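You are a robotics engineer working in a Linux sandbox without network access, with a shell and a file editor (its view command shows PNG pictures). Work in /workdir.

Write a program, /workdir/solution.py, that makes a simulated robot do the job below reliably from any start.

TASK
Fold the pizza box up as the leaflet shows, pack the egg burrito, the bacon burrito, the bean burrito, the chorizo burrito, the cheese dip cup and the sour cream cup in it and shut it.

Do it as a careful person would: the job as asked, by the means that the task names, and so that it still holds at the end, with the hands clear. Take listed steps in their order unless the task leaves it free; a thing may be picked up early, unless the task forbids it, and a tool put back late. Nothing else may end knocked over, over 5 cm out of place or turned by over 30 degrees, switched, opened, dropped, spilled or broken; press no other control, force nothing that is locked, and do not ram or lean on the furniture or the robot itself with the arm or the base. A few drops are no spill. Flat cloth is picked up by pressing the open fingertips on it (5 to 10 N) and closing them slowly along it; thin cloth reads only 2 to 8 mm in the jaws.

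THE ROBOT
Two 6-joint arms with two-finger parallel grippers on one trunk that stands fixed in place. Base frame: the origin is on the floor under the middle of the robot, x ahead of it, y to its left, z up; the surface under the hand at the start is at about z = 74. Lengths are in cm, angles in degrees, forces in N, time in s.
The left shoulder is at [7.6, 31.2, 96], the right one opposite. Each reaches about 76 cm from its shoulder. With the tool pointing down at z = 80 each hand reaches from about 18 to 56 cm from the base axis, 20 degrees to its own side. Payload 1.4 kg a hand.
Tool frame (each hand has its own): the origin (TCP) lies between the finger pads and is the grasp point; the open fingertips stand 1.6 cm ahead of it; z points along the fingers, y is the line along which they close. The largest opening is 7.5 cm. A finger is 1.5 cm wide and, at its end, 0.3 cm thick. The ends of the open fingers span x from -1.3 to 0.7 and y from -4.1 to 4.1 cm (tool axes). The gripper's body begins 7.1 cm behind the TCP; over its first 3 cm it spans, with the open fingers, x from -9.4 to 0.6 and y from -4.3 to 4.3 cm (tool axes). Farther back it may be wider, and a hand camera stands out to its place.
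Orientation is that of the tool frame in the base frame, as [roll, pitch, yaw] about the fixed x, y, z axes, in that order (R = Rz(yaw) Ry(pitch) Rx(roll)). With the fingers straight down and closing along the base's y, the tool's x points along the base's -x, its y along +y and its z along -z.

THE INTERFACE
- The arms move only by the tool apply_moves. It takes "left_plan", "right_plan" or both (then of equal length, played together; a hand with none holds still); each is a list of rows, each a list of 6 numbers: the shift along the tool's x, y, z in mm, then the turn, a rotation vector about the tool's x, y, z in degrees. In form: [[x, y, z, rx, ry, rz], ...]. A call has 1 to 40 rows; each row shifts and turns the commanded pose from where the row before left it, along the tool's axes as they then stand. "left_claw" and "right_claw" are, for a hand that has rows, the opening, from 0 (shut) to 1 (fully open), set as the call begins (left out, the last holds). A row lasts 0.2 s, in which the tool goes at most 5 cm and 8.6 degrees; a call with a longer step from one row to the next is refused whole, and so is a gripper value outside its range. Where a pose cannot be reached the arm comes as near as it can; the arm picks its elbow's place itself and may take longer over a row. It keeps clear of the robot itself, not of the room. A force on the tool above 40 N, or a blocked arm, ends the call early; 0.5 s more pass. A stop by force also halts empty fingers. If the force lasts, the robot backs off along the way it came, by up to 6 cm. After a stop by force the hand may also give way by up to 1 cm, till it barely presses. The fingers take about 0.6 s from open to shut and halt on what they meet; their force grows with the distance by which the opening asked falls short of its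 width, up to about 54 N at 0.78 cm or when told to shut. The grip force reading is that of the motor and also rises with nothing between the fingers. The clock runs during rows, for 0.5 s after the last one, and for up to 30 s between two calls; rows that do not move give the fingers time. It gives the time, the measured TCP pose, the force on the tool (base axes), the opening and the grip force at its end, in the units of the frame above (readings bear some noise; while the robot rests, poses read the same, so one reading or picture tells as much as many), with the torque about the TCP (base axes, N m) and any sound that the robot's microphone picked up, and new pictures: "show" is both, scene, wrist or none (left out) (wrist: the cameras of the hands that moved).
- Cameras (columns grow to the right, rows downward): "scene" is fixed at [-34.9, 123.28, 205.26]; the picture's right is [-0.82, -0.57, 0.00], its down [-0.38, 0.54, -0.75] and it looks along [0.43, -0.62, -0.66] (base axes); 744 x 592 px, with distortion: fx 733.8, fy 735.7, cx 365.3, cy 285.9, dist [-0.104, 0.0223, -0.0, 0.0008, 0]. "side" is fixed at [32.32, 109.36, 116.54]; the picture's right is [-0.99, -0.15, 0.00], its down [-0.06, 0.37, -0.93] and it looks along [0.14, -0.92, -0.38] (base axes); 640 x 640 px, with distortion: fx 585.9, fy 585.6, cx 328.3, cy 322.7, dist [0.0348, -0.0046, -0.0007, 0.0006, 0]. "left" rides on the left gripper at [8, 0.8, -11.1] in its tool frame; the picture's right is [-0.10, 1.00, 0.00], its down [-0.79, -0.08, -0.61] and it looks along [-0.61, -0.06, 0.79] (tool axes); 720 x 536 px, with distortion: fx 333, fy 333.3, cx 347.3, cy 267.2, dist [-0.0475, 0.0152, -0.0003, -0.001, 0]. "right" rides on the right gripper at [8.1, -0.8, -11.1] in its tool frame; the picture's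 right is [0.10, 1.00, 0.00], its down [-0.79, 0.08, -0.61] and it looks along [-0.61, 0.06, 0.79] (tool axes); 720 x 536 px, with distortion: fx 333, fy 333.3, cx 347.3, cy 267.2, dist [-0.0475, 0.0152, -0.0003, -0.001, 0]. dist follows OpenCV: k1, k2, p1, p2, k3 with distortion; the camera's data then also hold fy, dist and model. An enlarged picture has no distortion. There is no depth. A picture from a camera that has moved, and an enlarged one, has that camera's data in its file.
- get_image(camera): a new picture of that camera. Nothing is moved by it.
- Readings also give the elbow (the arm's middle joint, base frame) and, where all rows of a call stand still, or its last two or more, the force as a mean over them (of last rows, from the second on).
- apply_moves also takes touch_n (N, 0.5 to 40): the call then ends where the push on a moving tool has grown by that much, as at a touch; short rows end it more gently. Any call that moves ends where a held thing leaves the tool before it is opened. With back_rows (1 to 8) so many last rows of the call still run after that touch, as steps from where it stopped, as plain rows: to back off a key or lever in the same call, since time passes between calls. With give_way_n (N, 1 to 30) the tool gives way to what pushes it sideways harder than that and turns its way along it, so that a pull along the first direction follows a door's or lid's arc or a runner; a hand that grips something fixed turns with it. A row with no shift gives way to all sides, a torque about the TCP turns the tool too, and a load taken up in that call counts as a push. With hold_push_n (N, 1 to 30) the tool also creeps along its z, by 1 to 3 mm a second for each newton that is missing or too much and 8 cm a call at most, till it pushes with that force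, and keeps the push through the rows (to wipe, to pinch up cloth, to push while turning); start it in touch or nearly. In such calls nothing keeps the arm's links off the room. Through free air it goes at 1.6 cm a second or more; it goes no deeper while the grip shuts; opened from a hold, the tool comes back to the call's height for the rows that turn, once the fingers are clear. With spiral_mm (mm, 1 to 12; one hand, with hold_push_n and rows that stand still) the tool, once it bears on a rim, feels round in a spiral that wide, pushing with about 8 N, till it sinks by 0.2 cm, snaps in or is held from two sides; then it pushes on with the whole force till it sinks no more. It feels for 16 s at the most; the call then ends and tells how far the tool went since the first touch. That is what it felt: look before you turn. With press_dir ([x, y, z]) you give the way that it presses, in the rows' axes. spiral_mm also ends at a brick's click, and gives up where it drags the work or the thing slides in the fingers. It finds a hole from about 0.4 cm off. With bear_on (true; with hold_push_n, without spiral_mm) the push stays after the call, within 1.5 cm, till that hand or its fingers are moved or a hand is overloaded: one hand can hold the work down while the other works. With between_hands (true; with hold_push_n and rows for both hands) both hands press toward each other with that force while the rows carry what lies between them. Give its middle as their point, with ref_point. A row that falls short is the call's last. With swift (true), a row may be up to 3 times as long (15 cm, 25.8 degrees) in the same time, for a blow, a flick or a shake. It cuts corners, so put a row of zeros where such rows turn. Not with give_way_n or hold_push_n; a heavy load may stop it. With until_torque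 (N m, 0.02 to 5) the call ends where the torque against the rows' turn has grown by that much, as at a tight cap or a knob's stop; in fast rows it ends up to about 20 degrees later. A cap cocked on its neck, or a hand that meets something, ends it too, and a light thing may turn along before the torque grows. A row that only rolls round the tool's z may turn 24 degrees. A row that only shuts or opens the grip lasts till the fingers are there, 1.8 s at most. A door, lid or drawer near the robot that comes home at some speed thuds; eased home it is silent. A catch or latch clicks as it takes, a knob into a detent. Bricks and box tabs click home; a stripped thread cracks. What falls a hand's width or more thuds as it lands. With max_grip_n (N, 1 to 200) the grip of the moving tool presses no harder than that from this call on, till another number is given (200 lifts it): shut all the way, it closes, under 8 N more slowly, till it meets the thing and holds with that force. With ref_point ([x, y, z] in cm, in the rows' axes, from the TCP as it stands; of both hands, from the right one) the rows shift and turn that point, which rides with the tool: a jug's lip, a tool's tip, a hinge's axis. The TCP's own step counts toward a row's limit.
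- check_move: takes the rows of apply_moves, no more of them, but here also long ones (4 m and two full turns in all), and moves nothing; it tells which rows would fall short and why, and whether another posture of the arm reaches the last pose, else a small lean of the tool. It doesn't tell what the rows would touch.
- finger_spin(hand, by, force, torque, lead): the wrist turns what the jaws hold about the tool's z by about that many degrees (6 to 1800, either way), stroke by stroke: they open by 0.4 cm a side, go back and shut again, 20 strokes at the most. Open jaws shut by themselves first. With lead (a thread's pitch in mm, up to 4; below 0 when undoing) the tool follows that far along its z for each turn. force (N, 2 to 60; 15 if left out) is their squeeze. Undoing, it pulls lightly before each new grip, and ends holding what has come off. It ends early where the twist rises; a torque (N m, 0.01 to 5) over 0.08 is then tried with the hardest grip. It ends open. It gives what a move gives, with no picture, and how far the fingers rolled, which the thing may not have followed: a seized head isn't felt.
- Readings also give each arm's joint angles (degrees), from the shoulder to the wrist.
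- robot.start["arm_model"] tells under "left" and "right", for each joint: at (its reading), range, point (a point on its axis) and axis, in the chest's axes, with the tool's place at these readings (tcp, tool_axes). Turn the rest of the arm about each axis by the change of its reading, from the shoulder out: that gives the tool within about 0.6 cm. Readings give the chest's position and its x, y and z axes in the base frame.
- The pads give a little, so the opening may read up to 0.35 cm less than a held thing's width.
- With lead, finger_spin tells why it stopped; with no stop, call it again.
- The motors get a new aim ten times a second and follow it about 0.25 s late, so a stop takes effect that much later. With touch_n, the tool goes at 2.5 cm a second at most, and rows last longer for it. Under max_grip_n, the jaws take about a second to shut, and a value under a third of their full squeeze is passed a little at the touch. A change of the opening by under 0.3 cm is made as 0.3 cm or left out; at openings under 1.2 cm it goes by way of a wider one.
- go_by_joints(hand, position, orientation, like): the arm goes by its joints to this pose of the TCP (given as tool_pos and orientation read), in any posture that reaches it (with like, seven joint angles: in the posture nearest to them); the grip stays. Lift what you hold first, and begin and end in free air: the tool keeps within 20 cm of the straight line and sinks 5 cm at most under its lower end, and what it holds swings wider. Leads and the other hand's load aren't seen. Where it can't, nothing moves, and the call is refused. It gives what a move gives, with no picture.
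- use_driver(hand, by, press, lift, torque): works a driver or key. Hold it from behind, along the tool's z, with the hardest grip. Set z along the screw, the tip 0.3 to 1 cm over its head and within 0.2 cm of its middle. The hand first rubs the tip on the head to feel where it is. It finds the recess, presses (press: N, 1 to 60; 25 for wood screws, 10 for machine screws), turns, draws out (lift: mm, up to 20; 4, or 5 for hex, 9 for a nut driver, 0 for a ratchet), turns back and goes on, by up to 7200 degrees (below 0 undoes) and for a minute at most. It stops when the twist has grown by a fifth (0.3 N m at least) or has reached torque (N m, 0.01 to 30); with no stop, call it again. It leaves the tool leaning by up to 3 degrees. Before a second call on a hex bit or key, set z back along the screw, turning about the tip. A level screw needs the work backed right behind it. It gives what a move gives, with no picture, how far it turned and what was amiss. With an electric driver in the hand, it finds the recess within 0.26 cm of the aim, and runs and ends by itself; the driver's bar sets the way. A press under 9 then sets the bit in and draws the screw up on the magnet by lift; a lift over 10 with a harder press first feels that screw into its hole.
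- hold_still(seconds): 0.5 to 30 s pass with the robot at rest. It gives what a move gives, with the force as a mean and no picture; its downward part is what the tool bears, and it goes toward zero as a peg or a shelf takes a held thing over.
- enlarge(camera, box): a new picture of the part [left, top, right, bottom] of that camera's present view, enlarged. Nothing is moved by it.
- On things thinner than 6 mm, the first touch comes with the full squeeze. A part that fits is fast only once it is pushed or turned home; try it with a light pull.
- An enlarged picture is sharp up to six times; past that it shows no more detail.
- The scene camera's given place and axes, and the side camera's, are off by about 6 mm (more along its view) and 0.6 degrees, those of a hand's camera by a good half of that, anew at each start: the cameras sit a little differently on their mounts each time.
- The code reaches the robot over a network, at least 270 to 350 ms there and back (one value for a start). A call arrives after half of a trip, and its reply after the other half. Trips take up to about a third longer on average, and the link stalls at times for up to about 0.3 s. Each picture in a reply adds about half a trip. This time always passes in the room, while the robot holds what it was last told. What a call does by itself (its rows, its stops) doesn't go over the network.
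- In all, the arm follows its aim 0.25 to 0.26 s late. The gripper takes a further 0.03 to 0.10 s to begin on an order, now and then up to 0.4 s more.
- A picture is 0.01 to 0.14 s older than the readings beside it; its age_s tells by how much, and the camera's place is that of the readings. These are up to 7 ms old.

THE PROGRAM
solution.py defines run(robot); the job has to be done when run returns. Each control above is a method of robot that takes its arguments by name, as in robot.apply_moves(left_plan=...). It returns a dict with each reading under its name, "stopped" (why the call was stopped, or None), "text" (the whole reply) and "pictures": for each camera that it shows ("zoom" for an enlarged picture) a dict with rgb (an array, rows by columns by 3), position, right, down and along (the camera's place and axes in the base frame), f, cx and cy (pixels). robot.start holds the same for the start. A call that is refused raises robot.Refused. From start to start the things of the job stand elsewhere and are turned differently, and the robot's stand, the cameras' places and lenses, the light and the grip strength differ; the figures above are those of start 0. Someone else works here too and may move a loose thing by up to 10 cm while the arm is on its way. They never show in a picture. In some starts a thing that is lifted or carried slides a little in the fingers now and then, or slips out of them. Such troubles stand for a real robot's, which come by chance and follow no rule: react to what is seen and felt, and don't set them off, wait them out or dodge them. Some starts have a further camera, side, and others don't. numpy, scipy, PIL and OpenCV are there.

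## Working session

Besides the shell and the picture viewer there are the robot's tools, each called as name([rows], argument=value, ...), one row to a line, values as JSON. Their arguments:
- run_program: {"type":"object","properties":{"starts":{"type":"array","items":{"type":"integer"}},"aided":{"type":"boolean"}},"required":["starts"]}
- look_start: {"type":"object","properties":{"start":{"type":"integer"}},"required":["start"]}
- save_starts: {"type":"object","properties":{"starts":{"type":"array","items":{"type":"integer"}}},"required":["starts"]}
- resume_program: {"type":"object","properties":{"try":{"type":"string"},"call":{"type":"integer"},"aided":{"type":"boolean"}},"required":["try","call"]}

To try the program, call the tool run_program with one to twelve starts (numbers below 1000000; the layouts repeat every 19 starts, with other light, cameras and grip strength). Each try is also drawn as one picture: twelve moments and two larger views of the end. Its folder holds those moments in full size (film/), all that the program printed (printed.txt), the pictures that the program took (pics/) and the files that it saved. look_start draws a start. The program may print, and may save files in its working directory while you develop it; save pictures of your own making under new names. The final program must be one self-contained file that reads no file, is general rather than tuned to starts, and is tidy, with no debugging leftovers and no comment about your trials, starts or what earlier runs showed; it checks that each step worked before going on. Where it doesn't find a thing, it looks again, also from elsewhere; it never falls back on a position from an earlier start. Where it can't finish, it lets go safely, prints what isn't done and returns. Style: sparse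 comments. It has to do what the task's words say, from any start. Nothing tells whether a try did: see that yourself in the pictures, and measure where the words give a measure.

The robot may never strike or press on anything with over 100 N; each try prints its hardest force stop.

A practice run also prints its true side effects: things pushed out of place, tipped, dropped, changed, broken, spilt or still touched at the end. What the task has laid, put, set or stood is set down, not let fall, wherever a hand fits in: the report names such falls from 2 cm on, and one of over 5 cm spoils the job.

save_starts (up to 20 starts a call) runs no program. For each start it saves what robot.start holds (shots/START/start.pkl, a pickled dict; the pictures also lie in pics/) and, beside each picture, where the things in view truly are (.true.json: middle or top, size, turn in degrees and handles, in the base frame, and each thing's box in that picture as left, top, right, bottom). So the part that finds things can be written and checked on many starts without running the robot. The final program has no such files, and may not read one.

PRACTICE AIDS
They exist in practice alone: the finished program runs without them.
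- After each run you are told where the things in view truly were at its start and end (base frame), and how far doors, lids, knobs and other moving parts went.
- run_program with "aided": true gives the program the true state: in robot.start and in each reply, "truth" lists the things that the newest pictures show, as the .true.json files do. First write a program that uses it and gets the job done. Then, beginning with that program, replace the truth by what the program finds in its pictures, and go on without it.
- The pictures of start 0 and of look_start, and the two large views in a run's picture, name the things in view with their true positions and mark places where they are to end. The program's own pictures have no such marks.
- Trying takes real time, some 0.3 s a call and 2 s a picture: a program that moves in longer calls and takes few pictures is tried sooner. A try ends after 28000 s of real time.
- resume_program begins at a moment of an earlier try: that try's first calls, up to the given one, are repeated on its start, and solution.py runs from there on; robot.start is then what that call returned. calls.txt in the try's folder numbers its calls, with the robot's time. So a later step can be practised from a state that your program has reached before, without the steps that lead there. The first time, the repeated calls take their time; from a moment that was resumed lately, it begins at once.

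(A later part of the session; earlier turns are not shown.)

```bash
cd /workdir; cat dev/src/6_fold.py
```

```text
# ---------------------------------------------------------------- folding

# Points along the edges of the two shut fingers.
SHUT_FINGERS = np.array([(x, side * (.3 + .3 * back), 1.6 - back) for back in np.arange(0, 6, .5)
                         for x in (.55, -1. - .25 * back - .07 * back ** 2) for side in (-1, 1)])


WINGS = ('near wing', 'far wing')


def at_rest(angle):
    """Where a crease springs back to from this angle."""
    return .62 * angle - 10


class Folder(Eyes):
    """The steps of the leaflet."""

    def frames_of(self, panel, angles):
        states = np.tile(self.angles, (len(angles), 1))
        states[:, NAMES.index(panel)] = angles
        return self.box @ panel_frames(states)[:, NAMES.index(panel)]

    def against(self, panel, angles, spot, R):
        """Poses (by stance, then by angle) in which the shut fingers lie against the panel's outer face."""
        frames = self.frames_of(panel, angles)
        local = np.swapaxes(rot(frames), -1, -2) @ R[:, None]
        points = (SHUT_FINGERS - TIP) @ np.swapaxes(local, -1, -2) + [*spot, 0]
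        outline = OUTLINES[NAMES.index(panel)]
        side, offset = np.roll(outline, -1, 0) - outline, points[..., None, :2] - outline
        over = (side[:, 0] * offset[..., 1] - side[:, 1] * offset[..., 0] > 0).all(-1)
        depth = np.where(over, points[..., 2], 0).max(-1) + CARD
        return frames @ touch(np.array([*spot, 0]) - UP * depth[..., None], local), frames[:, :3, 2]

    def sweep(self, arm, way, normals, newtons, most):
        """Push card along the way, harder wherever the hand lags. Gives the force at the end."""
        step, astray = 0, np.zeros(3)
        for _ in range(2 * len(way) + 4):
            self.move(arm, arm.pushing(pose(astray) @ way[step], normals[step] * newtons), 2)
            miss = at(way[step], TIP) - at(arm.pose, TIP)
            lag = miss @ normals[step]
            astray = np.clip(astray + .5 * (miss - lag * normals[step]), -1.5, 1.5)
            last = step == len(way) - 1
            if lag < (.2 if last else .6) or newtons >= most:
                if last:
                    break
                step += 1
            newtons = np.clip(newtons + min(lag * 1.2, 1.5), 0, most)
        return newtons

    def press(self, arm, spots, newtons, avoid):
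        """Hold the card down at one of the spots, clear of the other hand's poses."""
        R, lean = stances()
        spots = at(self.box, np.array(spots, float))
        ways = touch(spots[:, None, None] + np.outer([7, 0], UP), R[:, None]).reshape(-1, 2, 4, 4)
        way = ways[self.pick_way(arm, ways, np.tile(lean * .02, len(spots)), np.outer([0, -newtons], UP), others=avoid, free=2)]
        self.travel(arm, way[0], 0)
        self.move(arm, [pose(UP * 1.2) @ way[1], pose(UP * -.5) @ way[1], arm.pushing(way[1], -UP * newtons)], (1, 4, 5))

    def lift_off(self, arm, opening=None, height=6.):
        """Stop pushing, let go and back away upward."""
        here = arm.pose
        self.move(arm, here, 3)
        if opening is not None:
            self.set_grip(arm, opening)
        outward = turn(UP, arm.bearing(pos(here))) @ V
        lean = np.arange(0, 31, 5.)
        ways = pose(pos(here) + UP * height * np.array([[.5], [1]]), turn(-outward, np.outer(lean, [.5, 1])) @ rot(here))
        room = self.own_room(arm, ways, arm.opening, None)[0].min(1)
        self.move(arm, ways[(np.minimum(room, .5) - lean * .01).argmax()])

    def grip_wall(self, arm, spots, avoid, moves=(np.eye(4),), gap=4.):
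        """Pinch a standing wall at one of the spots (point, normal), such that the hand can follow the moves."""
        spots = np.array(spots, float)
        which, sign, lean = grid(range(len(spots)), (1, -1), range(-42, 43, 7))
        point, normal = np.swapaxes(spots[which.astype(int)], 0, 1)
        heading = np.degrees(np.arctan2(normal[:, 1], normal[:, 0])) + 90 * sign
        grips = self.box @ pose(point, turn(normal, lean) @ upright(heading))
        ways = np.array([pose(UP * 6), np.eye(4), *moves]) @ grips[:, None]
        way = ways[self.pick_way(arm, ways, abs(lean) * .02 + which * .1, -UP * 8, others=avoid, opening=gap, skip=NAMES)]
        self.travel(arm, way[0], gap)
        self.move(arm, way[1], 4)
        self.move(arm, way[1], 5, 0, 40)
        return way[1]

    def shift_tray(self, arm, spot):
        move = pose(UP * .3) @ flat(*spot) @ inverse(self.box)
        grip = self.grip_wall(arm, [((u, -10.3, 3.6), V) for u in (0, -4, 4)], None, [move])
        self.move(arm, [pose(UP * .3) @ grip, move @ grip, pose(UP * -.4) @ move @ grip], 2, speed=1.5, swing=2.5)
        self.place = np.array([*spot[:2], TABLE, 0, 0, spot[2]])
        self.lift_off(arm, 4.)

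    def box_room(self):
        """How far the card keeps from the leaflet and the loose things."""
        points = at((self.box @ panel_frames(self.angles))[EDGE_PANEL], EDGE_POINT)
        return min(block_gap(points, 0, block) for block in [self.leaflet, *self.item_blocks()])

    def best_spot(self, spots, merit):
        """The spot for the box where merit() is highest; earlier spots are preferred."""
        place, scores = self.place, []
        for i, spot in enumerate(spots):
            self.place = np.array([*spot[:2], TABLE, 0, 0, spot[2]])
            room = self.box_room()
            scores.append(merit() + min(room, 3) * .5 - i * .02 if room > .5 else -999)
        self.place = place
        return spots[int(np.argmax(scores))]

    def carry(self, arm, spot, newtons=8):
        """Move the box, held by a wall, to the spot and bear down on it."""
        grip, move = arm.pose, flat(*spot) @ inverse(self.box)
        self.move(arm, [pose(UP * .3) @ grip, pose(UP * .3) @ move @ grip, arm.pushing(move @ grip, -UP * newtons)], 3, speed=1.5, swing=2.)
        self.place = np.array([*spot[:2], TABLE, 0, 0, spot[2]])

    def lid_edges(self):
        for panel, *how in (('near wing', [(17.2, 2.7)], (-90, -75, -60, -45, -30), 45, 105),
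                            ('far wing', [(-17.2, 2.7)], (90, 75, 60, 45, 30), 45, 105),
                            ('flap', [(0, 2.5), (-4, 2.5), (4, 2.5)], (0, -20, 20, -40, 40), 0, 105)):
            spots = self.place[[0, 1, 5]] + np.column_stack(grid((0, -3, 3), (0, -4), (0, -4, 4, -8, 8, -12, 12)))
            spot = self.best_spot(spots, lambda: self.pinch_way(self.left, panel, *how, [])[0])
            if abs(spot - self.place[[0, 1, 5]]).max() > 1:
                self.park(self.left)
                self.carry(self.right, spot)
                self.look(self.right)
            self.pinch_fold(self.left, panel, *how)

    def ear_sweep(self, arm, ear, others=None):
        angles = np.array([-14, *np.linspace(0, 162, 10)])
        R, lean = stances((0, 8, 16, 24, 32), 15)
        facing = R[:, :, 0] @ -self.box[:3, 1]
        R, cost = R[facing > .7], (lean * .04 + 3 * (1 - facing))[facing > .7]
        height = np.sign(OUTLINES[NAMES.index(ear)][0, 0]) * 3.4
        ways, normals = self.against(ear, angles, (height, 4.), R)
        ways = np.concatenate([pose(UP * 4.5) @ ways[:, :1], ways], 1)
        forces = np.vstack([np.zeros((2, 3)), normals[1:] * np.linspace(.7, 2.2, 10)[:, None]])
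        best, score = self.choose(arm, ways, cost, forces, others=others, skip=[ear])
        return score, ways[best], forces

    def back_ears(self):
        ears = ('near back ear', 'far back ear')
        plans = {arm: [self.ear_sweep(arm, ear, []) for ear in ears] for arm in self.arms}
        arm = max(self.arms, key=lambda a: min(plan[0] for plan in plans[a]))
        holder = self.other(arm)
        spots = [(u, v, .3) for u in (0, -5, 5) for v in ((24, 32) if holder is self.left else (-6,))]
        self.park(arm)
        self.press(holder, spots, 15, [T for plan in plans[arm] for T in plan[1][::3]])
        for ear in ears:
            _, way, forces = self.ear_sweep(arm, ear)
            self.travel(arm, way[0], 0)
            self.look(arm)
            self.settle(arm, way[1])
            self.sweep(arm, way[2:], unit(forces[2:]), .8, 5)
            self.look(arm)
            self.move(arm, [*arm.pushing(way, forces)[-2:6:-1], way[6]])
            self.lift_off(arm)
            self.expect(ear, 92)
            self.look(arm)
        self.lift_off(holder)

    def lid_way(self, arm, slopes, radius, others=None):
        """The way of a shut hand that pushes the lid from behind, while the lid stands at these slopes."""
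        slopes = np.array(slopes, float)
        angles = np.tile(self.angles, (len(slopes), 1))
        angles[:, NAMES.index('back')] = np.minimum(slopes * .85, 90)
        angles[:, NAMES.index('lid')] = slopes - angles[:, NAMES.index('back')]
        frames = self.box @ panel_frames(angles)[:, NAMES.index('lid')]
        u, swing, roll, least = grid((0, -4, 4), range(-45, 46, 15), range(0, 360, 15), (25, 35, 45))
        drop = np.clip(slopes - 90, least[:, None], 55)
        R = rot(self.box) @ turn(UP, swing[:, None]) @ turn(U, drop - 90) @ turn(UP, roll[:, None]) @ DOWN
        ways = touch(at(frames, u[:, None, None] * U + np.multiply.outer(radius, V) - UP * .5), R)
        return ways, abs(swing) * .015 + abs(u) * .1 + least * .02 + 2 * abs(R[:, 0, 2, 0]), frames[:, :3, 2]

    def raise_lid(self):
        arm, holder = self.left, self.right
        ways, cost, normals = self.lid_way(arm, np.linspace(12, 95, 7), 22.5)
        entry = np.array([pose(self.box[:3, 1] * 7 + UP * 1), np.eye(4)]) @ ways[:, :1]
        ways = np.concatenate([entry[:, :1], ways], 1)
        way = ways[self.pick_way(arm, ways, cost, others=[], skip=('back', 'lid', 'flap', 'near wing', 'far wing'))]
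        tilt = self.box @ pose((0, -10.8, 0), turn(U, 15)) @ pose((0, 10.8, 0)) @ inverse(self.box)
        self.park(arm)
        grip = self.grip_wall(holder, [((u, -10.3, 3.6), V) for u in (0, -4, 4)], list(way[::2]), [tilt])
        self.travel(arm, way[0], 0)
        self.move(holder, [blend(grip, tilt @ grip, .5), tilt @ grip], 4)
        self.look(arm)
        self.move(arm, way[1], 6)
        self.look(arm)
        self.move(holder, [blend(grip, tilt @ grip, .5), grip, holder.pushing(grip, -UP * 8)], 4)
        self.look(arm)
        self.move(arm, arm.pushing(way[2:], normals[1:]), 3)
        self.look(arm)
        self.move(arm, way[-2::-1], 2)
        self.expect('back', 26)
        self.expect('lid', 2)
        self.look(arm)

    def pinch_way(self, arm, panel, spots, slants, first, top, others=None):
        """The way of a hand that takes the panel by its faces and turns it: in, round, back and out."""
        which, slant, sign, cant = grid(range(len(spots)), slants, (90, -90), (0, -12, 12))
        R = turn(UP, slant) @ turn(U, 90 + cant) @ turn(UP, sign + 90)
        grips = touch(np.array([(*spot, 0) for spot in spots])[which.astype(int)], R, TIP * .6)
        angles = np.linspace(first, top, 7)
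        ways = self.frames_of(panel, [first, first, *angles[1:], at_rest(top), at_rest(top)]) @ grips[:, None]
        lying = self.frames_of(panel, [self.angle(panel)] * 2) @ grips[:, None]
        ways[:, :2] = touch(at(lying, TIP * .6), rot(ways[:, :2]), TIP * .6)
        ways[:, [0, -1]] = ways[:, [0, -1]] @ pose(UP * -5)
        best, score = self.choose(arm, ways, abs(slant - slants[0]) * .02 + abs(cant) * .05 + which * .1,
                                  others=others, opening=1., skip=[panel], free=6)
        return score, ways[best]

    def pinch_fold(self, arm, panel, spots, slants, first, top):
        score, way = self.pinch_way(arm, panel, spots, slants, first, top)
        if score < -20:
            raise Failed(f'the {arm.name} hand has no room at the {panel}')
        self.travel(arm, way[0], 4.5 + first / 25)
        self.look(arm)
        self.move(arm, way[1], 4)
        self.move(arm, way[1], 5, 0, 40)
        self.look(arm)
        self.move(arm, way[2:-2], 2)
        self.look(arm)
        self.move(arm, [*way[-4:-6:-1], way[-2]])
        self.set_grip(arm, 2.5)
        self.move(arm, way[-1], 3)
        self.expect(panel, at_rest(top))
        self.look(arm)

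    def wing_sweep(self, arm, wing, others=None):
        angles = np.linspace(55, 168, 9)
        R, lean = stances((0, 10, 20, 30, 40), 15)
        side = np.sign(OUTLINES[NAMES.index(wing)][0, 0])
        facing = R[:, :, 0] @ self.box[:3, 0] * side
        ways, normals = self.against(wing, angles, (13.5 * side, 3.1), R)
        entry = pose(self.box[:3, 0] * side * -1.8 + np.outer([4.5, 0], UP))
        ways[:, :2, 2, 3] += np.maximum(TABLE + 1.5 - at(ways[:, :2], TIP)[..., 2], 0)
        ways = np.concatenate([entry @ ways[:, :1], ways], 1)
        forces = np.vstack([np.zeros((2, 3)), normals * np.linspace(1, 9, 9)[:, None]])
        best, score = self.choose(arm, ways, lean * .02 - facing + 4 * abs(R[:, :, 2] @ self.box[:3, 1] + .4), forces, others=others, skip=[wing])
        return score, ways[best], forces

    def rocked(self, degrees):
        """The box's place once the tray has tipped back about its rear crease."""
        tipped = self.box @ pose(V * 10.66, turn(U, -degrees)) @ pose(V * -10.66)
        return np.array([*pos(tipped), self.place[3] - degrees, *self.place[4:]])

    def lid_press_way(self, holder):
        """The way of a shut hand that presses the lid flat on the table, clear of the hand at the wings."""
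        place, slope = self.place, self.angle('back') + self.angle('lid')
        frames = np.array([box_pose(self.rocked(slope * share)) for share in np.linspace(0, 1, 5)])
        frames = frames @ panel_frames(self.angles)[NAMES.index('lid')]
        self.place = self.rocked(slope)
        sweeps = [self.wing_sweep(self.other(holder), wing, []) for wing in WINGS]
        R, lean = stances((0, 12, 24, 36, 45))
        u, s = grid((0, -2, 2), (9, 6, 3))
        spots = at(frames, np.column_stack([u, s, u * 0 + .2])[:, None])
        spots = np.concatenate([spots[:, :1] + UP * 4, spots], 1)
        ways = touch(spots[:, None], R[:, None]).reshape(-1, 6, 4, 4)
        best, score = self.choose(holder, ways[:, [0, -1]], (lean * .02 + (9 - s[:, None]) * .2).ravel(), np.outer([0, -22], UP),
                                  others=[T for sweep in sweeps for T in sweep[1][1::3]], skip=['lid'])
        self.place = place
        return min(score, *(sweep[0] for sweep in sweeps)), ways[best]

    def flatten_wings(self):
        arm, holder = self.left, self.right
        _, way = self.lid_press_way(holder)
        self.park(arm)
        self.lift_off(holder, 4.)
        self.travel(holder, way[0], 0)
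        self.move(holder, [*way[1:], holder.pushing(way[-1], -UP * 22)], 3)
        self.place = self.rocked(self.angle('back') + self.angle('lid'))
        for wing in WINGS:
            _, sweep, forces = self.wing_sweep(arm, wing)
            self.travel(arm, sweep[0], 0)
            self.look(arm)
            self.settle(arm, sweep[1])
            self.sweep(arm, sweep[2:], unit(forces[2:]), 1, 16)
            self.look(arm)
            self.lift_off(arm, height=7.)
            self.expect(wing, 92)
            self.look(arm)
        self.park(arm)
        self.move(holder, way[::-1], 2)
        self.place = self.rocked(self.place[3])
        self.look(holder)
```

```bash
cd /workdir; cat dev/src/7_pack.py dev/aid.py dev/lab.py dev/dry.py solution.py; cat dev/py dev/m dev/lg.sh dev/mk.py
```

```text
# ---------------------------------------------------------------- packing and shutting

# Where each thing goes in the box frame: u, v, turn.
BERTHS = dict(zip(BURRITOS + CUPS, [(-2.9, 7.7, 0), (-2.9, 3., 0), (-2.9, -1.7, 0), (-2.9, -6.3, 0), (6., 4.2, 0), (6., -3.6, 0)]))


def grasps(name):
    """Tool poses for taking and for setting down a thing that stands at the origin, and what speaks against each."""
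    if name in BURRITOS:
        heading, pitch, roll = grid((0, 180), range(-54, 55, 6), range(-48, 49, 6))
    else:
        heading, pitch, roll = grid(range(0, 360, 10), range(-55, 56, 5), (0, -10, 10))
    R = turn(UP, heading) @ turn(U, roll) @ turn(V, pitch) @ DOWN
    middle = UP * (1.8 if name in BURRITOS else 2.4)
    depth = np.minimum(.8, (middle[2] - .4 - 2 * sin(abs(roll))) / cos(roll))
    spot = TIP - np.outer(np.maximum(depth, .2), UP)
    level = turn(UP, heading) @ turn(V, pitch) @ DOWN
    return touch(middle, R, spot), touch(middle, level, spot), (pitch / 30) ** 2 + (roll / (20 if name in BURRITOS else 8)) ** 2


def graded(room, cost):
    return np.minimum(room, 1.5) - cost + np.where(room < 0, room * 10 - 30, 0)


class Packer(Folder):
    """Moving the food and shutting the box on it."""

    def taking(self, arm, name, spot):
        """The score of each grasp for taking the thing up at the spot."""
        holds, _, cost = grasps(name)
        grips = flat(*spot) @ holds
        ways = np.stack([grips @ pose(UP * -5), grips, pose(UP * 3) @ grips], 1)
        return graded(self.room(arm, ways, 6., skip=[name], free=0).min(1), cost)

    def setting(self, arm, name, spot, berth):
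        """The score of each grasp for setting the thing down at the spot."""
        ways = pose(np.outer([8, .9] if berth else [4, 0], UP)) @ flat(*spot) @ grasps(name)[1][:, None]
        skip = [name, *(self.packed if berth else ())]
        return graded(self.room(arm, ways, 4.7 if berth else 6., skip=skip, free=6 * berth).min(1), 0)

    def transfer(self, arm, name, spot, berth=False):
        holds, rests, _ = grasps(name)
        turns = (0, 180) if name in BURRITOS else range(0, 360, 30)
        taking = self.taking(arm, name, self.items[name])
        scores = np.array([taking + self.setting(arm, name, spot + UP * extra, berth) for extra in turns])
        extra, best = np.unravel_index(scores.argmax(), scores.shape)
        hold, spot = holds[best], spot + UP * turns[extra]
        self.travel(arm, flat(*self.items[name]) @ hold @ pose(UP * -5), 6.2)
        self.look(arm)
        grip = flat(*self.items[name]) @ hold
        self.settle(arm, grip @ pose(UP * -3.5))
        self.move(arm, arm.goal @ pose(UP * 3.5), 6)
        self.look(arm)
        self.move(arm, arm.goal, 9, 0, 5.5)
        del self.items[name]
        middles = np.outer((-3.5, 0, 3.5) if name in BURRITOS else (0,), U) + UP * 1.9
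        arm.load = np.column_stack([at(inverse(hold), middles), np.full(len(middles), 2.2)])
        self.move(arm, pose(UP * 3) @ grip, 5)
        self.look(arm)
        end = flat(*spot, TABLE + (.9 if berth else .1)) @ rests[best]
        self.travel(arm, pose(UP * (7 if berth else 3)) @ end)
        self.look(arm)
        self.settle(arm, pose(UP * 3) @ end)
        self.move(arm, pose(UP * -3) @ arm.goal, 5)
        arm.load = None
        self.set_grip(arm, arm.opening + (.7 if berth else 2))
        self.move(arm, pose(UP * 7) @ arm.goal, 4)
        self.items[name] = spot
        self.look(arm)

    def pack(self):
        self.packed = []
        for name, (u, v, angle) in BERTHS.items():
            spot = np.array([*at(self.box, (u, v, 0))[:2], self.place[5] + angle])
            arm = max(self.arms, key=lambda a: self.taking(a, name, self.items[name]).max())
            self.park(self.other(arm))
            self.transfer(arm, name, spot, True)
            self.packed.append(name)

    def tuck_way(self, arm):
        """The way of a shut hand whose flat side pushes the flap's edge in behind the front wall."""
        u, swing, lean = grid((0, 3, -3, 5, -5), (0, -12, 12), range(-30, 31, 10))
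        R = rot(self.box) @ turn(V, lean) @ upright(90 + swing)
        points = u[:, None, None] * U + [(0, -17, 12), (0, -14, 7.8), (0, -12.3, 7.6), (0, -11.2, 7.), (0, -10.1, 6.6), (0, -9., 6.5)]
        return touch(at(self.box, points), R[:, None], (.55, 0, 1.6)), abs(u) * .1 + abs(swing) * .05 + abs(lean) * .03

    def shut(self):
        arm, tucker = self.left, self.right
        slopes = np.array([self.angle('back') + self.angle('lid') - 7, 22, 35, 50, 70, 90, 110, 130, 150, 160, 170, 180])
        radii = np.array([18.3, 18.3, 18, 17.5, 16.5, 15, 13, 11, 10, 10, 10, 10])
        tucks, cost = self.tuck_way(tucker)
        tuck = tucks[self.pick_way(tucker, tucks, cost, skip=NAMES, others=[])]
        ways, cost, normals = self.lid_way(arm, slopes, radii)
        ways = np.concatenate([pose(self.box[:3, 1] * 6 + UP * 2) @ ways[:, :1], ways], 1)
        apart = self.own_room(arm, ways[:, -3:], 0, [tuck[-1]])[0].min(1)
        way = ways[self.pick_way(arm, ways, cost - np.minimum(apart, 1) * 3, others=[], skip=('back', 'lid', 'flap', *WINGS))]
        forces = normals * (22 / radii)[:, None]
        self.park(tucker)
        self.travel(arm, way[0], 0)
        self.look(arm)
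        self.move(arm, way[1], 6)
        self.look(arm)
        loaded = arm.pushing(way[1:], forces)
        for part in (loaded[1:4], loaded[4:7], loaded[7:9]):
            self.move(arm, part, 3)
            self.look('side')
        self.travel(tucker, tuck[0], 0)
        self.move(arm, loaded[9], 3)
        self.settle(tucker, tuck[1])
        self.look(tucker)
        self.look('scene')
        push = self.box[:3, 1]
        for T, newtons in zip(tuck[2:], (.5, 2, 3.5, 5)):
            self.move(tucker, tucker.pushing(T, push * newtons), 4)
            self.look(tucker)
        self.look('scene')
        for i, newtons in ((10, 6), (10, 9), (11, 9)):
            self.move(arm, arm.pushing(way[i + 1], normals[i] * newtons), 4)
            self.look(tucker)
        self.move(tucker, [tuck[2], tuck[0]], 3)
        self.look(tucker)
        self.move(arm, arm.pushing(way[-1], normals[-1] * 15), 4)
        self.look('scene')
        self.lift_off(arm)
        self.look('scene')
        self.robot.hold_still(seconds=20)
        self.look('scene')
"""practice harness: logging, truth, resume"""
import sys,pickle,glob,time,builtins,copy,traceback
sys.path.insert(0,'/workdir/dev')
import core
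from core import *
np.set_printoptions(suppress=True,precision=1,linewidth=200)
TN={'far side':'right side','near side':'left side','far front ear':'right front ear','far back ear':'right back ear','near front ear':'left front ear','near back ear':'left back ear','front':'front wall','top':'wall top','inner':'inner wall','back':'back wall','lid':'lid','far wing':'right lid wing','near wing':'left lid wing','flap':'lid flap'}
SHORT={n:''.join(w[0] for w in n.split()) if ' ' in n else n for n in NAMES}
_log=open('log.txt','w'); _txt=open('text.txt','w')
def log(*a): builtins.print(*a,file=_log,flush=True)
core.print=lambda *a,**k:(log('PRINT',*a),builtins.print(*a,**k))
def fmt(angles,least=1.5): return ' '.join(f'{SHORT[n]}={a:.0f}' for n,a in zip(NAMES,angles) if abs(a)>least)
class Spy:
    def __init__(s,robot):
        s.r=robot; s.start=robot.start; s.Refused=robot.Refused; s.n=0; s.truth={}; s.fresh=set(); s.take(robot.start); s.cell=None; s.t=robot.start['t']
    def take(s,r):
        if r.get('truth'): s.fresh={t['name'] for t in r['truth']}
        for t in r.get('truth') or []: s.truth[t['name']]=t
        s.t=r.get('t',getattr(s,'t',0)) or getattr(s,'t',0)
    def __getattr__(s,name):
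        def call(**k):
            r=getattr(s.r,name)(**k); s.n+=1; s.take(r); builtins.print('#',s.n,name,r['text'],file=_txt,flush=True)
            if name=='apply_moves':
                extra=[l for l in r['text'].split('\n') if l and not l.startswith(('left_','right_','t:','chest','head','left joints','right joints','stops so far'))]
                if extra: log('   TXT',s.n,extra)
            return r
        return call
    def state(s):
        t=s.truth.get('pizza box')
        if not t: return None,None
        return np.array([*t['centre'][:2],74,0,0,t['yaw']],float),np.array([s.truth.get('pizza box '+TN.get(n,''),{}).get('now',0) for n in NAMES],float)
    def items(s): return {n:np.array([*t['centre'][:2],t.get('yaw',0)],float) for n,t in s.truth.items() if n in SIZES}
class Logged:
    quiet=False; tag=''
    def __init__(s,robot,resume=None):
        s.spy=Spy(robot); s.old=None
        if robot.start['t']>0:
            for f in sorted(glob.glob('/workdir/runs/*/state.pkl'))[::-1]:
                S=[]; fh=open(f,'rb')
                try:
                    while 1: S.append(pickle.load(fh))
                except EOFError: pass
                c=[x for x in S if x[0]<=robot.start['t']+.06]
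                if c and robot.start['t']-c[-1][0]<8 and all(norm(robot.start[b.name+'_tool_pos']-pos(b.reading))<.3 for b in c[-1][2]['arms']):
                    s.old=c[-1]; log('resumed from',f,c[-1][1]); break
            else: log('resumed without state')
        super().__init__(s.spy); s.spy.cell=s
        if s.old:
            for a,b in zip(s.arms,s.old[2]['arms']): b.__dict__={**a.__dict__,**b.__dict__}
            s.__dict__.update(s.old[2])
        s.spy.n+=resume or 0
        s.fh=open('state.pkl','wb')
    def take_over(s,arm):
        if not s.old or hasattr(s,'fh'): super().take_over(arm)
    def save(s):
        pickle.dump((s.spy.t,s.spy.n,{k:v for k,v in s.__dict__.items() if k not in('robot','spy','fh','tag','quiet','old')}),s.fh); s.fh.flush()
    def move(s,arm,*a,**k):
        ok=super().move(arm,*a,**k); s.save(); f=sys._getframe(1); names=[]
        while f and len(names)<2: names.append(f'{f.f_code.co_name}:{f.f_lineno}'); f=f.f_back
        if not s.quiet:
            B=inverse(s.box) if s.place is not None else np.eye(4)
            log(f"#{s.spy.n} {'<'.join(names)} {arm.name[0]} tip={at(B@arm.pose,TIP)} F={rot(B)@arm.force()} w={arm.opening:.2f} g={arm.grip:.0f}"+('' if ok else ' STOP'))
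        return ok
    def record(s,camera,picture,**more):
        arm=getattr(s,camera,None); p=dict(picture); p['rgb']=cv2.imencode('.png',p['rgb'])[1]
        pickle.dump(dict(n=s.spy.n,camera=camera,picture=p,reading=arm and arm.reading,shift=arm and arm.shift,opening=arm and arm.opening,force=arm and arm.force(),truth=s.spy.state(),fresh=s.spy.fresh,items=s.spy.items(),raw=s.spy.truth.get('pizza box'),**more),open(f'look_{s.spy.n:04d}.pkl','wb'))
def load(run,pat='*'):
    for f in sorted(glob.glob(f'/workdir/runs/{run}*/look_{pat}.pkl')):
        d=pickle.load(open(f,'rb')); d['picture']['rgb']=cv2.imdecode(d['picture']['rgb'],1); d['file']=f; yield d
CAL={10:dict(left=([.96,-1.88,2.63,-3.64,.51,-1.37],(-.4,-.2,.5)),right=([.57,.61,-.55,1.06,3.03,1.09],(-.1,.5,-.1)))}
class Aided(Logged):
    def setup(s,start=None):
        if start in CAL:
            for a in s.arms: a.offsets,a.shift=map(np.array,CAL[start][a.name])
        s.dry=type(s.spy.r).__name__=='Mock'; s.items=s.items or s.spy.items()
        if s.place is None: s.place,s.angles=s.spy.state()
    def look(s,arm,*a,**k):
        c=getattr(arm,'name',arm); p=s.robot.get_image(camera=c)['pictures'][c]
        if s.dry: return
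        s.record(c,p,place=s.place.copy(),angles=s.angles.copy(),offsets=getattr(arm,'offsets',None)); pl,an=s.spy.state(); t=s.spy.truth['pizza box']
        if t['tilt']<2: s.place=pl
        elif s.angle('back')<s.angle('lid')+20 and abs(s.place[3])>1:
            s.place=pl; s.place[3]=-t['tilt']; s.place[2]=t['centre'][2]-.15
        s.items.update({n:x for n,x in s.spy.items().items() if n in s.spy.fresh and n in s.items})
        for i,n in enumerate(NAMES):
            if 'pizza box '+TN.get(n,'') in s.spy.fresh: s.angles[i]=an[i]
        if 'pizza box lid' in s.spy.fresh and 'pizza box back wall' not in s.spy.fresh and t['tilt']<2:
            b=np.arange(0,100,.2); k=at(inverse(s.box),s.spy.truth['pizza box lid']['centre']); l=s.angle('lid')
            s.expect('back',b[np.hypot(10.66+5.5*cos(b)+10.15*cos(b+l)-k[1],.15+5.5*sin(b)+10.15*sin(b+l)-k[2]).argmin()])
        log(f'#{s.spy.n} LOOK',c[0],fmt(s.angles),t['centre'],t['yaw'],t['tilt']); s.save()
    def choose(s,arm,ways,*a,**k):
        b,sc=super().choose(arm,ways,*a,**k); f=sys._getframe(1)
        if f.f_code.co_name=='pick_way': f=f.f_back
        if getattr(s,'mute',0): return b,sc
        R=rot(ways[b,min(1,ways.shape[1]-1)]); log(f'   choose {f.f_code.co_name} {arm.name[0]} {sc:.1f} z={np.round(R[:,2],2).tolist()} x={np.round(R[:,0],2).tolist()}'); return b,sc
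    def best_spot(s,*a):
        s.mute=1; r=super().best_spot(*a); s.mute=0; log('   spot',r); return r
"""offline planning helper"""
import sys; sys.path.insert(0,'/workdir/dev')
from core import *
np.set_printoptions(suppress=True,precision=1,linewidth=200)
class Off(Packer):
    def __init__(s,place,up=(),**angles):
        s.left,s.right=s.arms=Arm('left'),Arm('right'); s.items={}; s.leaflet=None; s.angles=np.zeros(len(NAMES)); s.random=np.random.default_rng(0)
        s.place=np.array([place[0],place[1],74,0,0,place[2]],float)
        for a in s.arms: a.aim=a.reading=pose((27,46*a.side,100),DOWN)
        for n in up: s.expect(n,90)
        for n,a in angles.items(): s.expect(n.replace('_',' '),a)
    def why(s,arm,way,opening=0,skip=()):
        q,slack=arm.joints(way); m,r=arm.balls(q,opening)
        print('q',q[[0,len(q)//2,-1]].round().tolist()); print('slack',slack); print('bar',block_gap(m,r,CROSSBAR)); print('table',(m[...,4:,2]-r[4:]).min(-1)-74)
        for n,b in zip([n for n in NAMES if n not in skip],s.panel_blocks(skip)):
            g=block_gap(m[...,FINGER_BALLS:,:],r[FINGER_BALLS:],b)
            if g.min()<1: print(n,g)
TRAY=('far side','near side','far front ear','near front ear','front','top','inner','far back ear','near back ear')
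def leaf(x,y,a): return (flat(x,y,a)@pose(R=turn(V,-60))@pose((15.5,0,0)),np.array([15.5,21.3,.3]))
import sys,pickle,json,glob,os,runpy,time,numpy as np
from scipy.spatial.transform import Rotation as Rot
sys.path.insert(0,'/workdir/dev')
os.makedirs('/tmp/dry',exist_ok=True); os.chdir('/tmp/dry')
from rect import truth
n=sys.argv[1]
class Mock:
    Refused=Exception; dry=True
    def __init__(s):
        s.start=pickle.load(open(f'/workdir/shots/{n}/start.pkl','rb')); T=truth(n); s.c={}; s.k=0; s.rows=0
        if len(sys.argv)>2: x,y,a=map(float,sys.argv[2:5]); T['pizza box'].update(centre=[x,y,74.1],yaw=a)
        s.start['truth']=list(T.values()); s.r=dict(s.start); s.r['text']=''; s.r['stopped']=None; s.r.pop('truth')
    def apply_moves(s,**k):
        s.r=dict(s.r)
        for h in('left','right'):
            if h+'_plan' not in k: continue
            p,R=s.c.get(h) or (np.array(s.r[h+'_tool_pos']),Rot.from_euler('xyz',s.r[h+'_orientation'],degrees=True).as_matrix())
            assert 1<=len(k[h+'_plan'])<=40
            for r in k[h+'_plan']:
                assert np.linalg.norm(r[:3])<=50 and np.linalg.norm(r[3:])<=8.6,('step',h,r)
                p=p+R@np.array(r[:3])/10; R=R@Rot.from_rotvec(r[3:],degrees=True).as_matrix()
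            s.c[h]=(p,R); s.rows+=len(k[h+'_plan'])+4
            s.r[h+'_tool_pos']=list(p); s.r[h+'_orientation']=list(Rot.from_matrix(R).as_euler('xyz',degrees=True))
            s.k+=1; s.r[h+'_wrist_torque']=R@[(-1)**s.k*.8,0,0]
            if h+'_claw' in k: s.r[h+'_gripper_width']=k[h+'_claw']*7.5
        return s.r
    def get_image(s,camera): return dict(s.r,pictures={camera:s.start['pictures'].get(camera,s.start['pictures']['scene'])})
    def go_by_joints(s,**k): return s.r
    def hold_still(s,seconds): return s.r
m=Mock(); t=time.time(); runpy.run_path('/workdir/solution.py')['run'](m); print('dry ok',m.k,'calls',round(m.rows*.2),'s sim',round(time.time()-t),'s cpu')
import sys; sys.path.insert(0,'/workdir/dev')
from aid import *
class J(Aided,Packer): pass
def run(robot):
    s=J(robot); s.setup(10)
    s.leaflet=(flat(61.2,-0.7,7)@pose(R=turn(V,-60))@pose((15.5,0,0)),np.array([15.5,21.3,.3]))
    if s.dry:
        for n in ('far side','near side','far front ear','near front ear','front','top','inner','far back ear','near back ear'): s.expect(n,90)
        s.expect('back',16); s.expect('lid',2)
        for n in ('far wing','near wing','flap'): s.expect(n,52)
    s.take_over(s.right); s.flatten_wings(); s.look('scene')
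    s.pack(); s.look("scene"); s.shut()
#!/bin/bash
PYTHONPATH=$PYTHONPATH:/workdir/dev python3 "$@"
#!/usr/bin/env python3
# usage: m [run] [first:last] [cols] [width]  -> /tmp/a.png from look_*.pkl
import sys,glob,pickle,cv2,numpy as np
sys.path.insert(0,'/workdir/dev')
from viz import sheet,label
a=sys.argv[1:]+[None]*4
d=sorted(glob.glob(f'/workdir/runs/{a[0] if a[0] not in(None,"-") else ""}*'))[-1]
lo,hi=map(int,(a[1] or '0:9999').split(':')); ims=[]
for f in sorted(glob.glob(d+'/look_*.pkl')):
    n=int(f[-8:-4])
    if lo<=n<=hi:
        x=pickle.load(open(f,'rb')); ims.append(label(np.ascontiguousarray(cv2.imdecode(x['picture']['rgb'],1)[...,::-1]),f"{n} {x['camera'][0]}"))
sheet(ims,int(a[2] or 4),int(a[3] or 360)); print(d,len(ims))
#!/bin/bash
d=$(ls -d /workdir/runs/* | tail -1); [ -n "$1" ] && d=$(ls -d /workdir/runs/$1* | tail -1)
echo $d; sed 's/\[ */[/g; s/  */ /g; s/:[0-9]*</</' $d/log.txt | grep -v "${2:-travel<}" | cut -c1-190
import glob,sys
open('/workdir/dev/core.py','w').write('\n\n'.join(open(f).read() for f in sorted(glob.glob('/workdir/dev/src/*.py'))))
```

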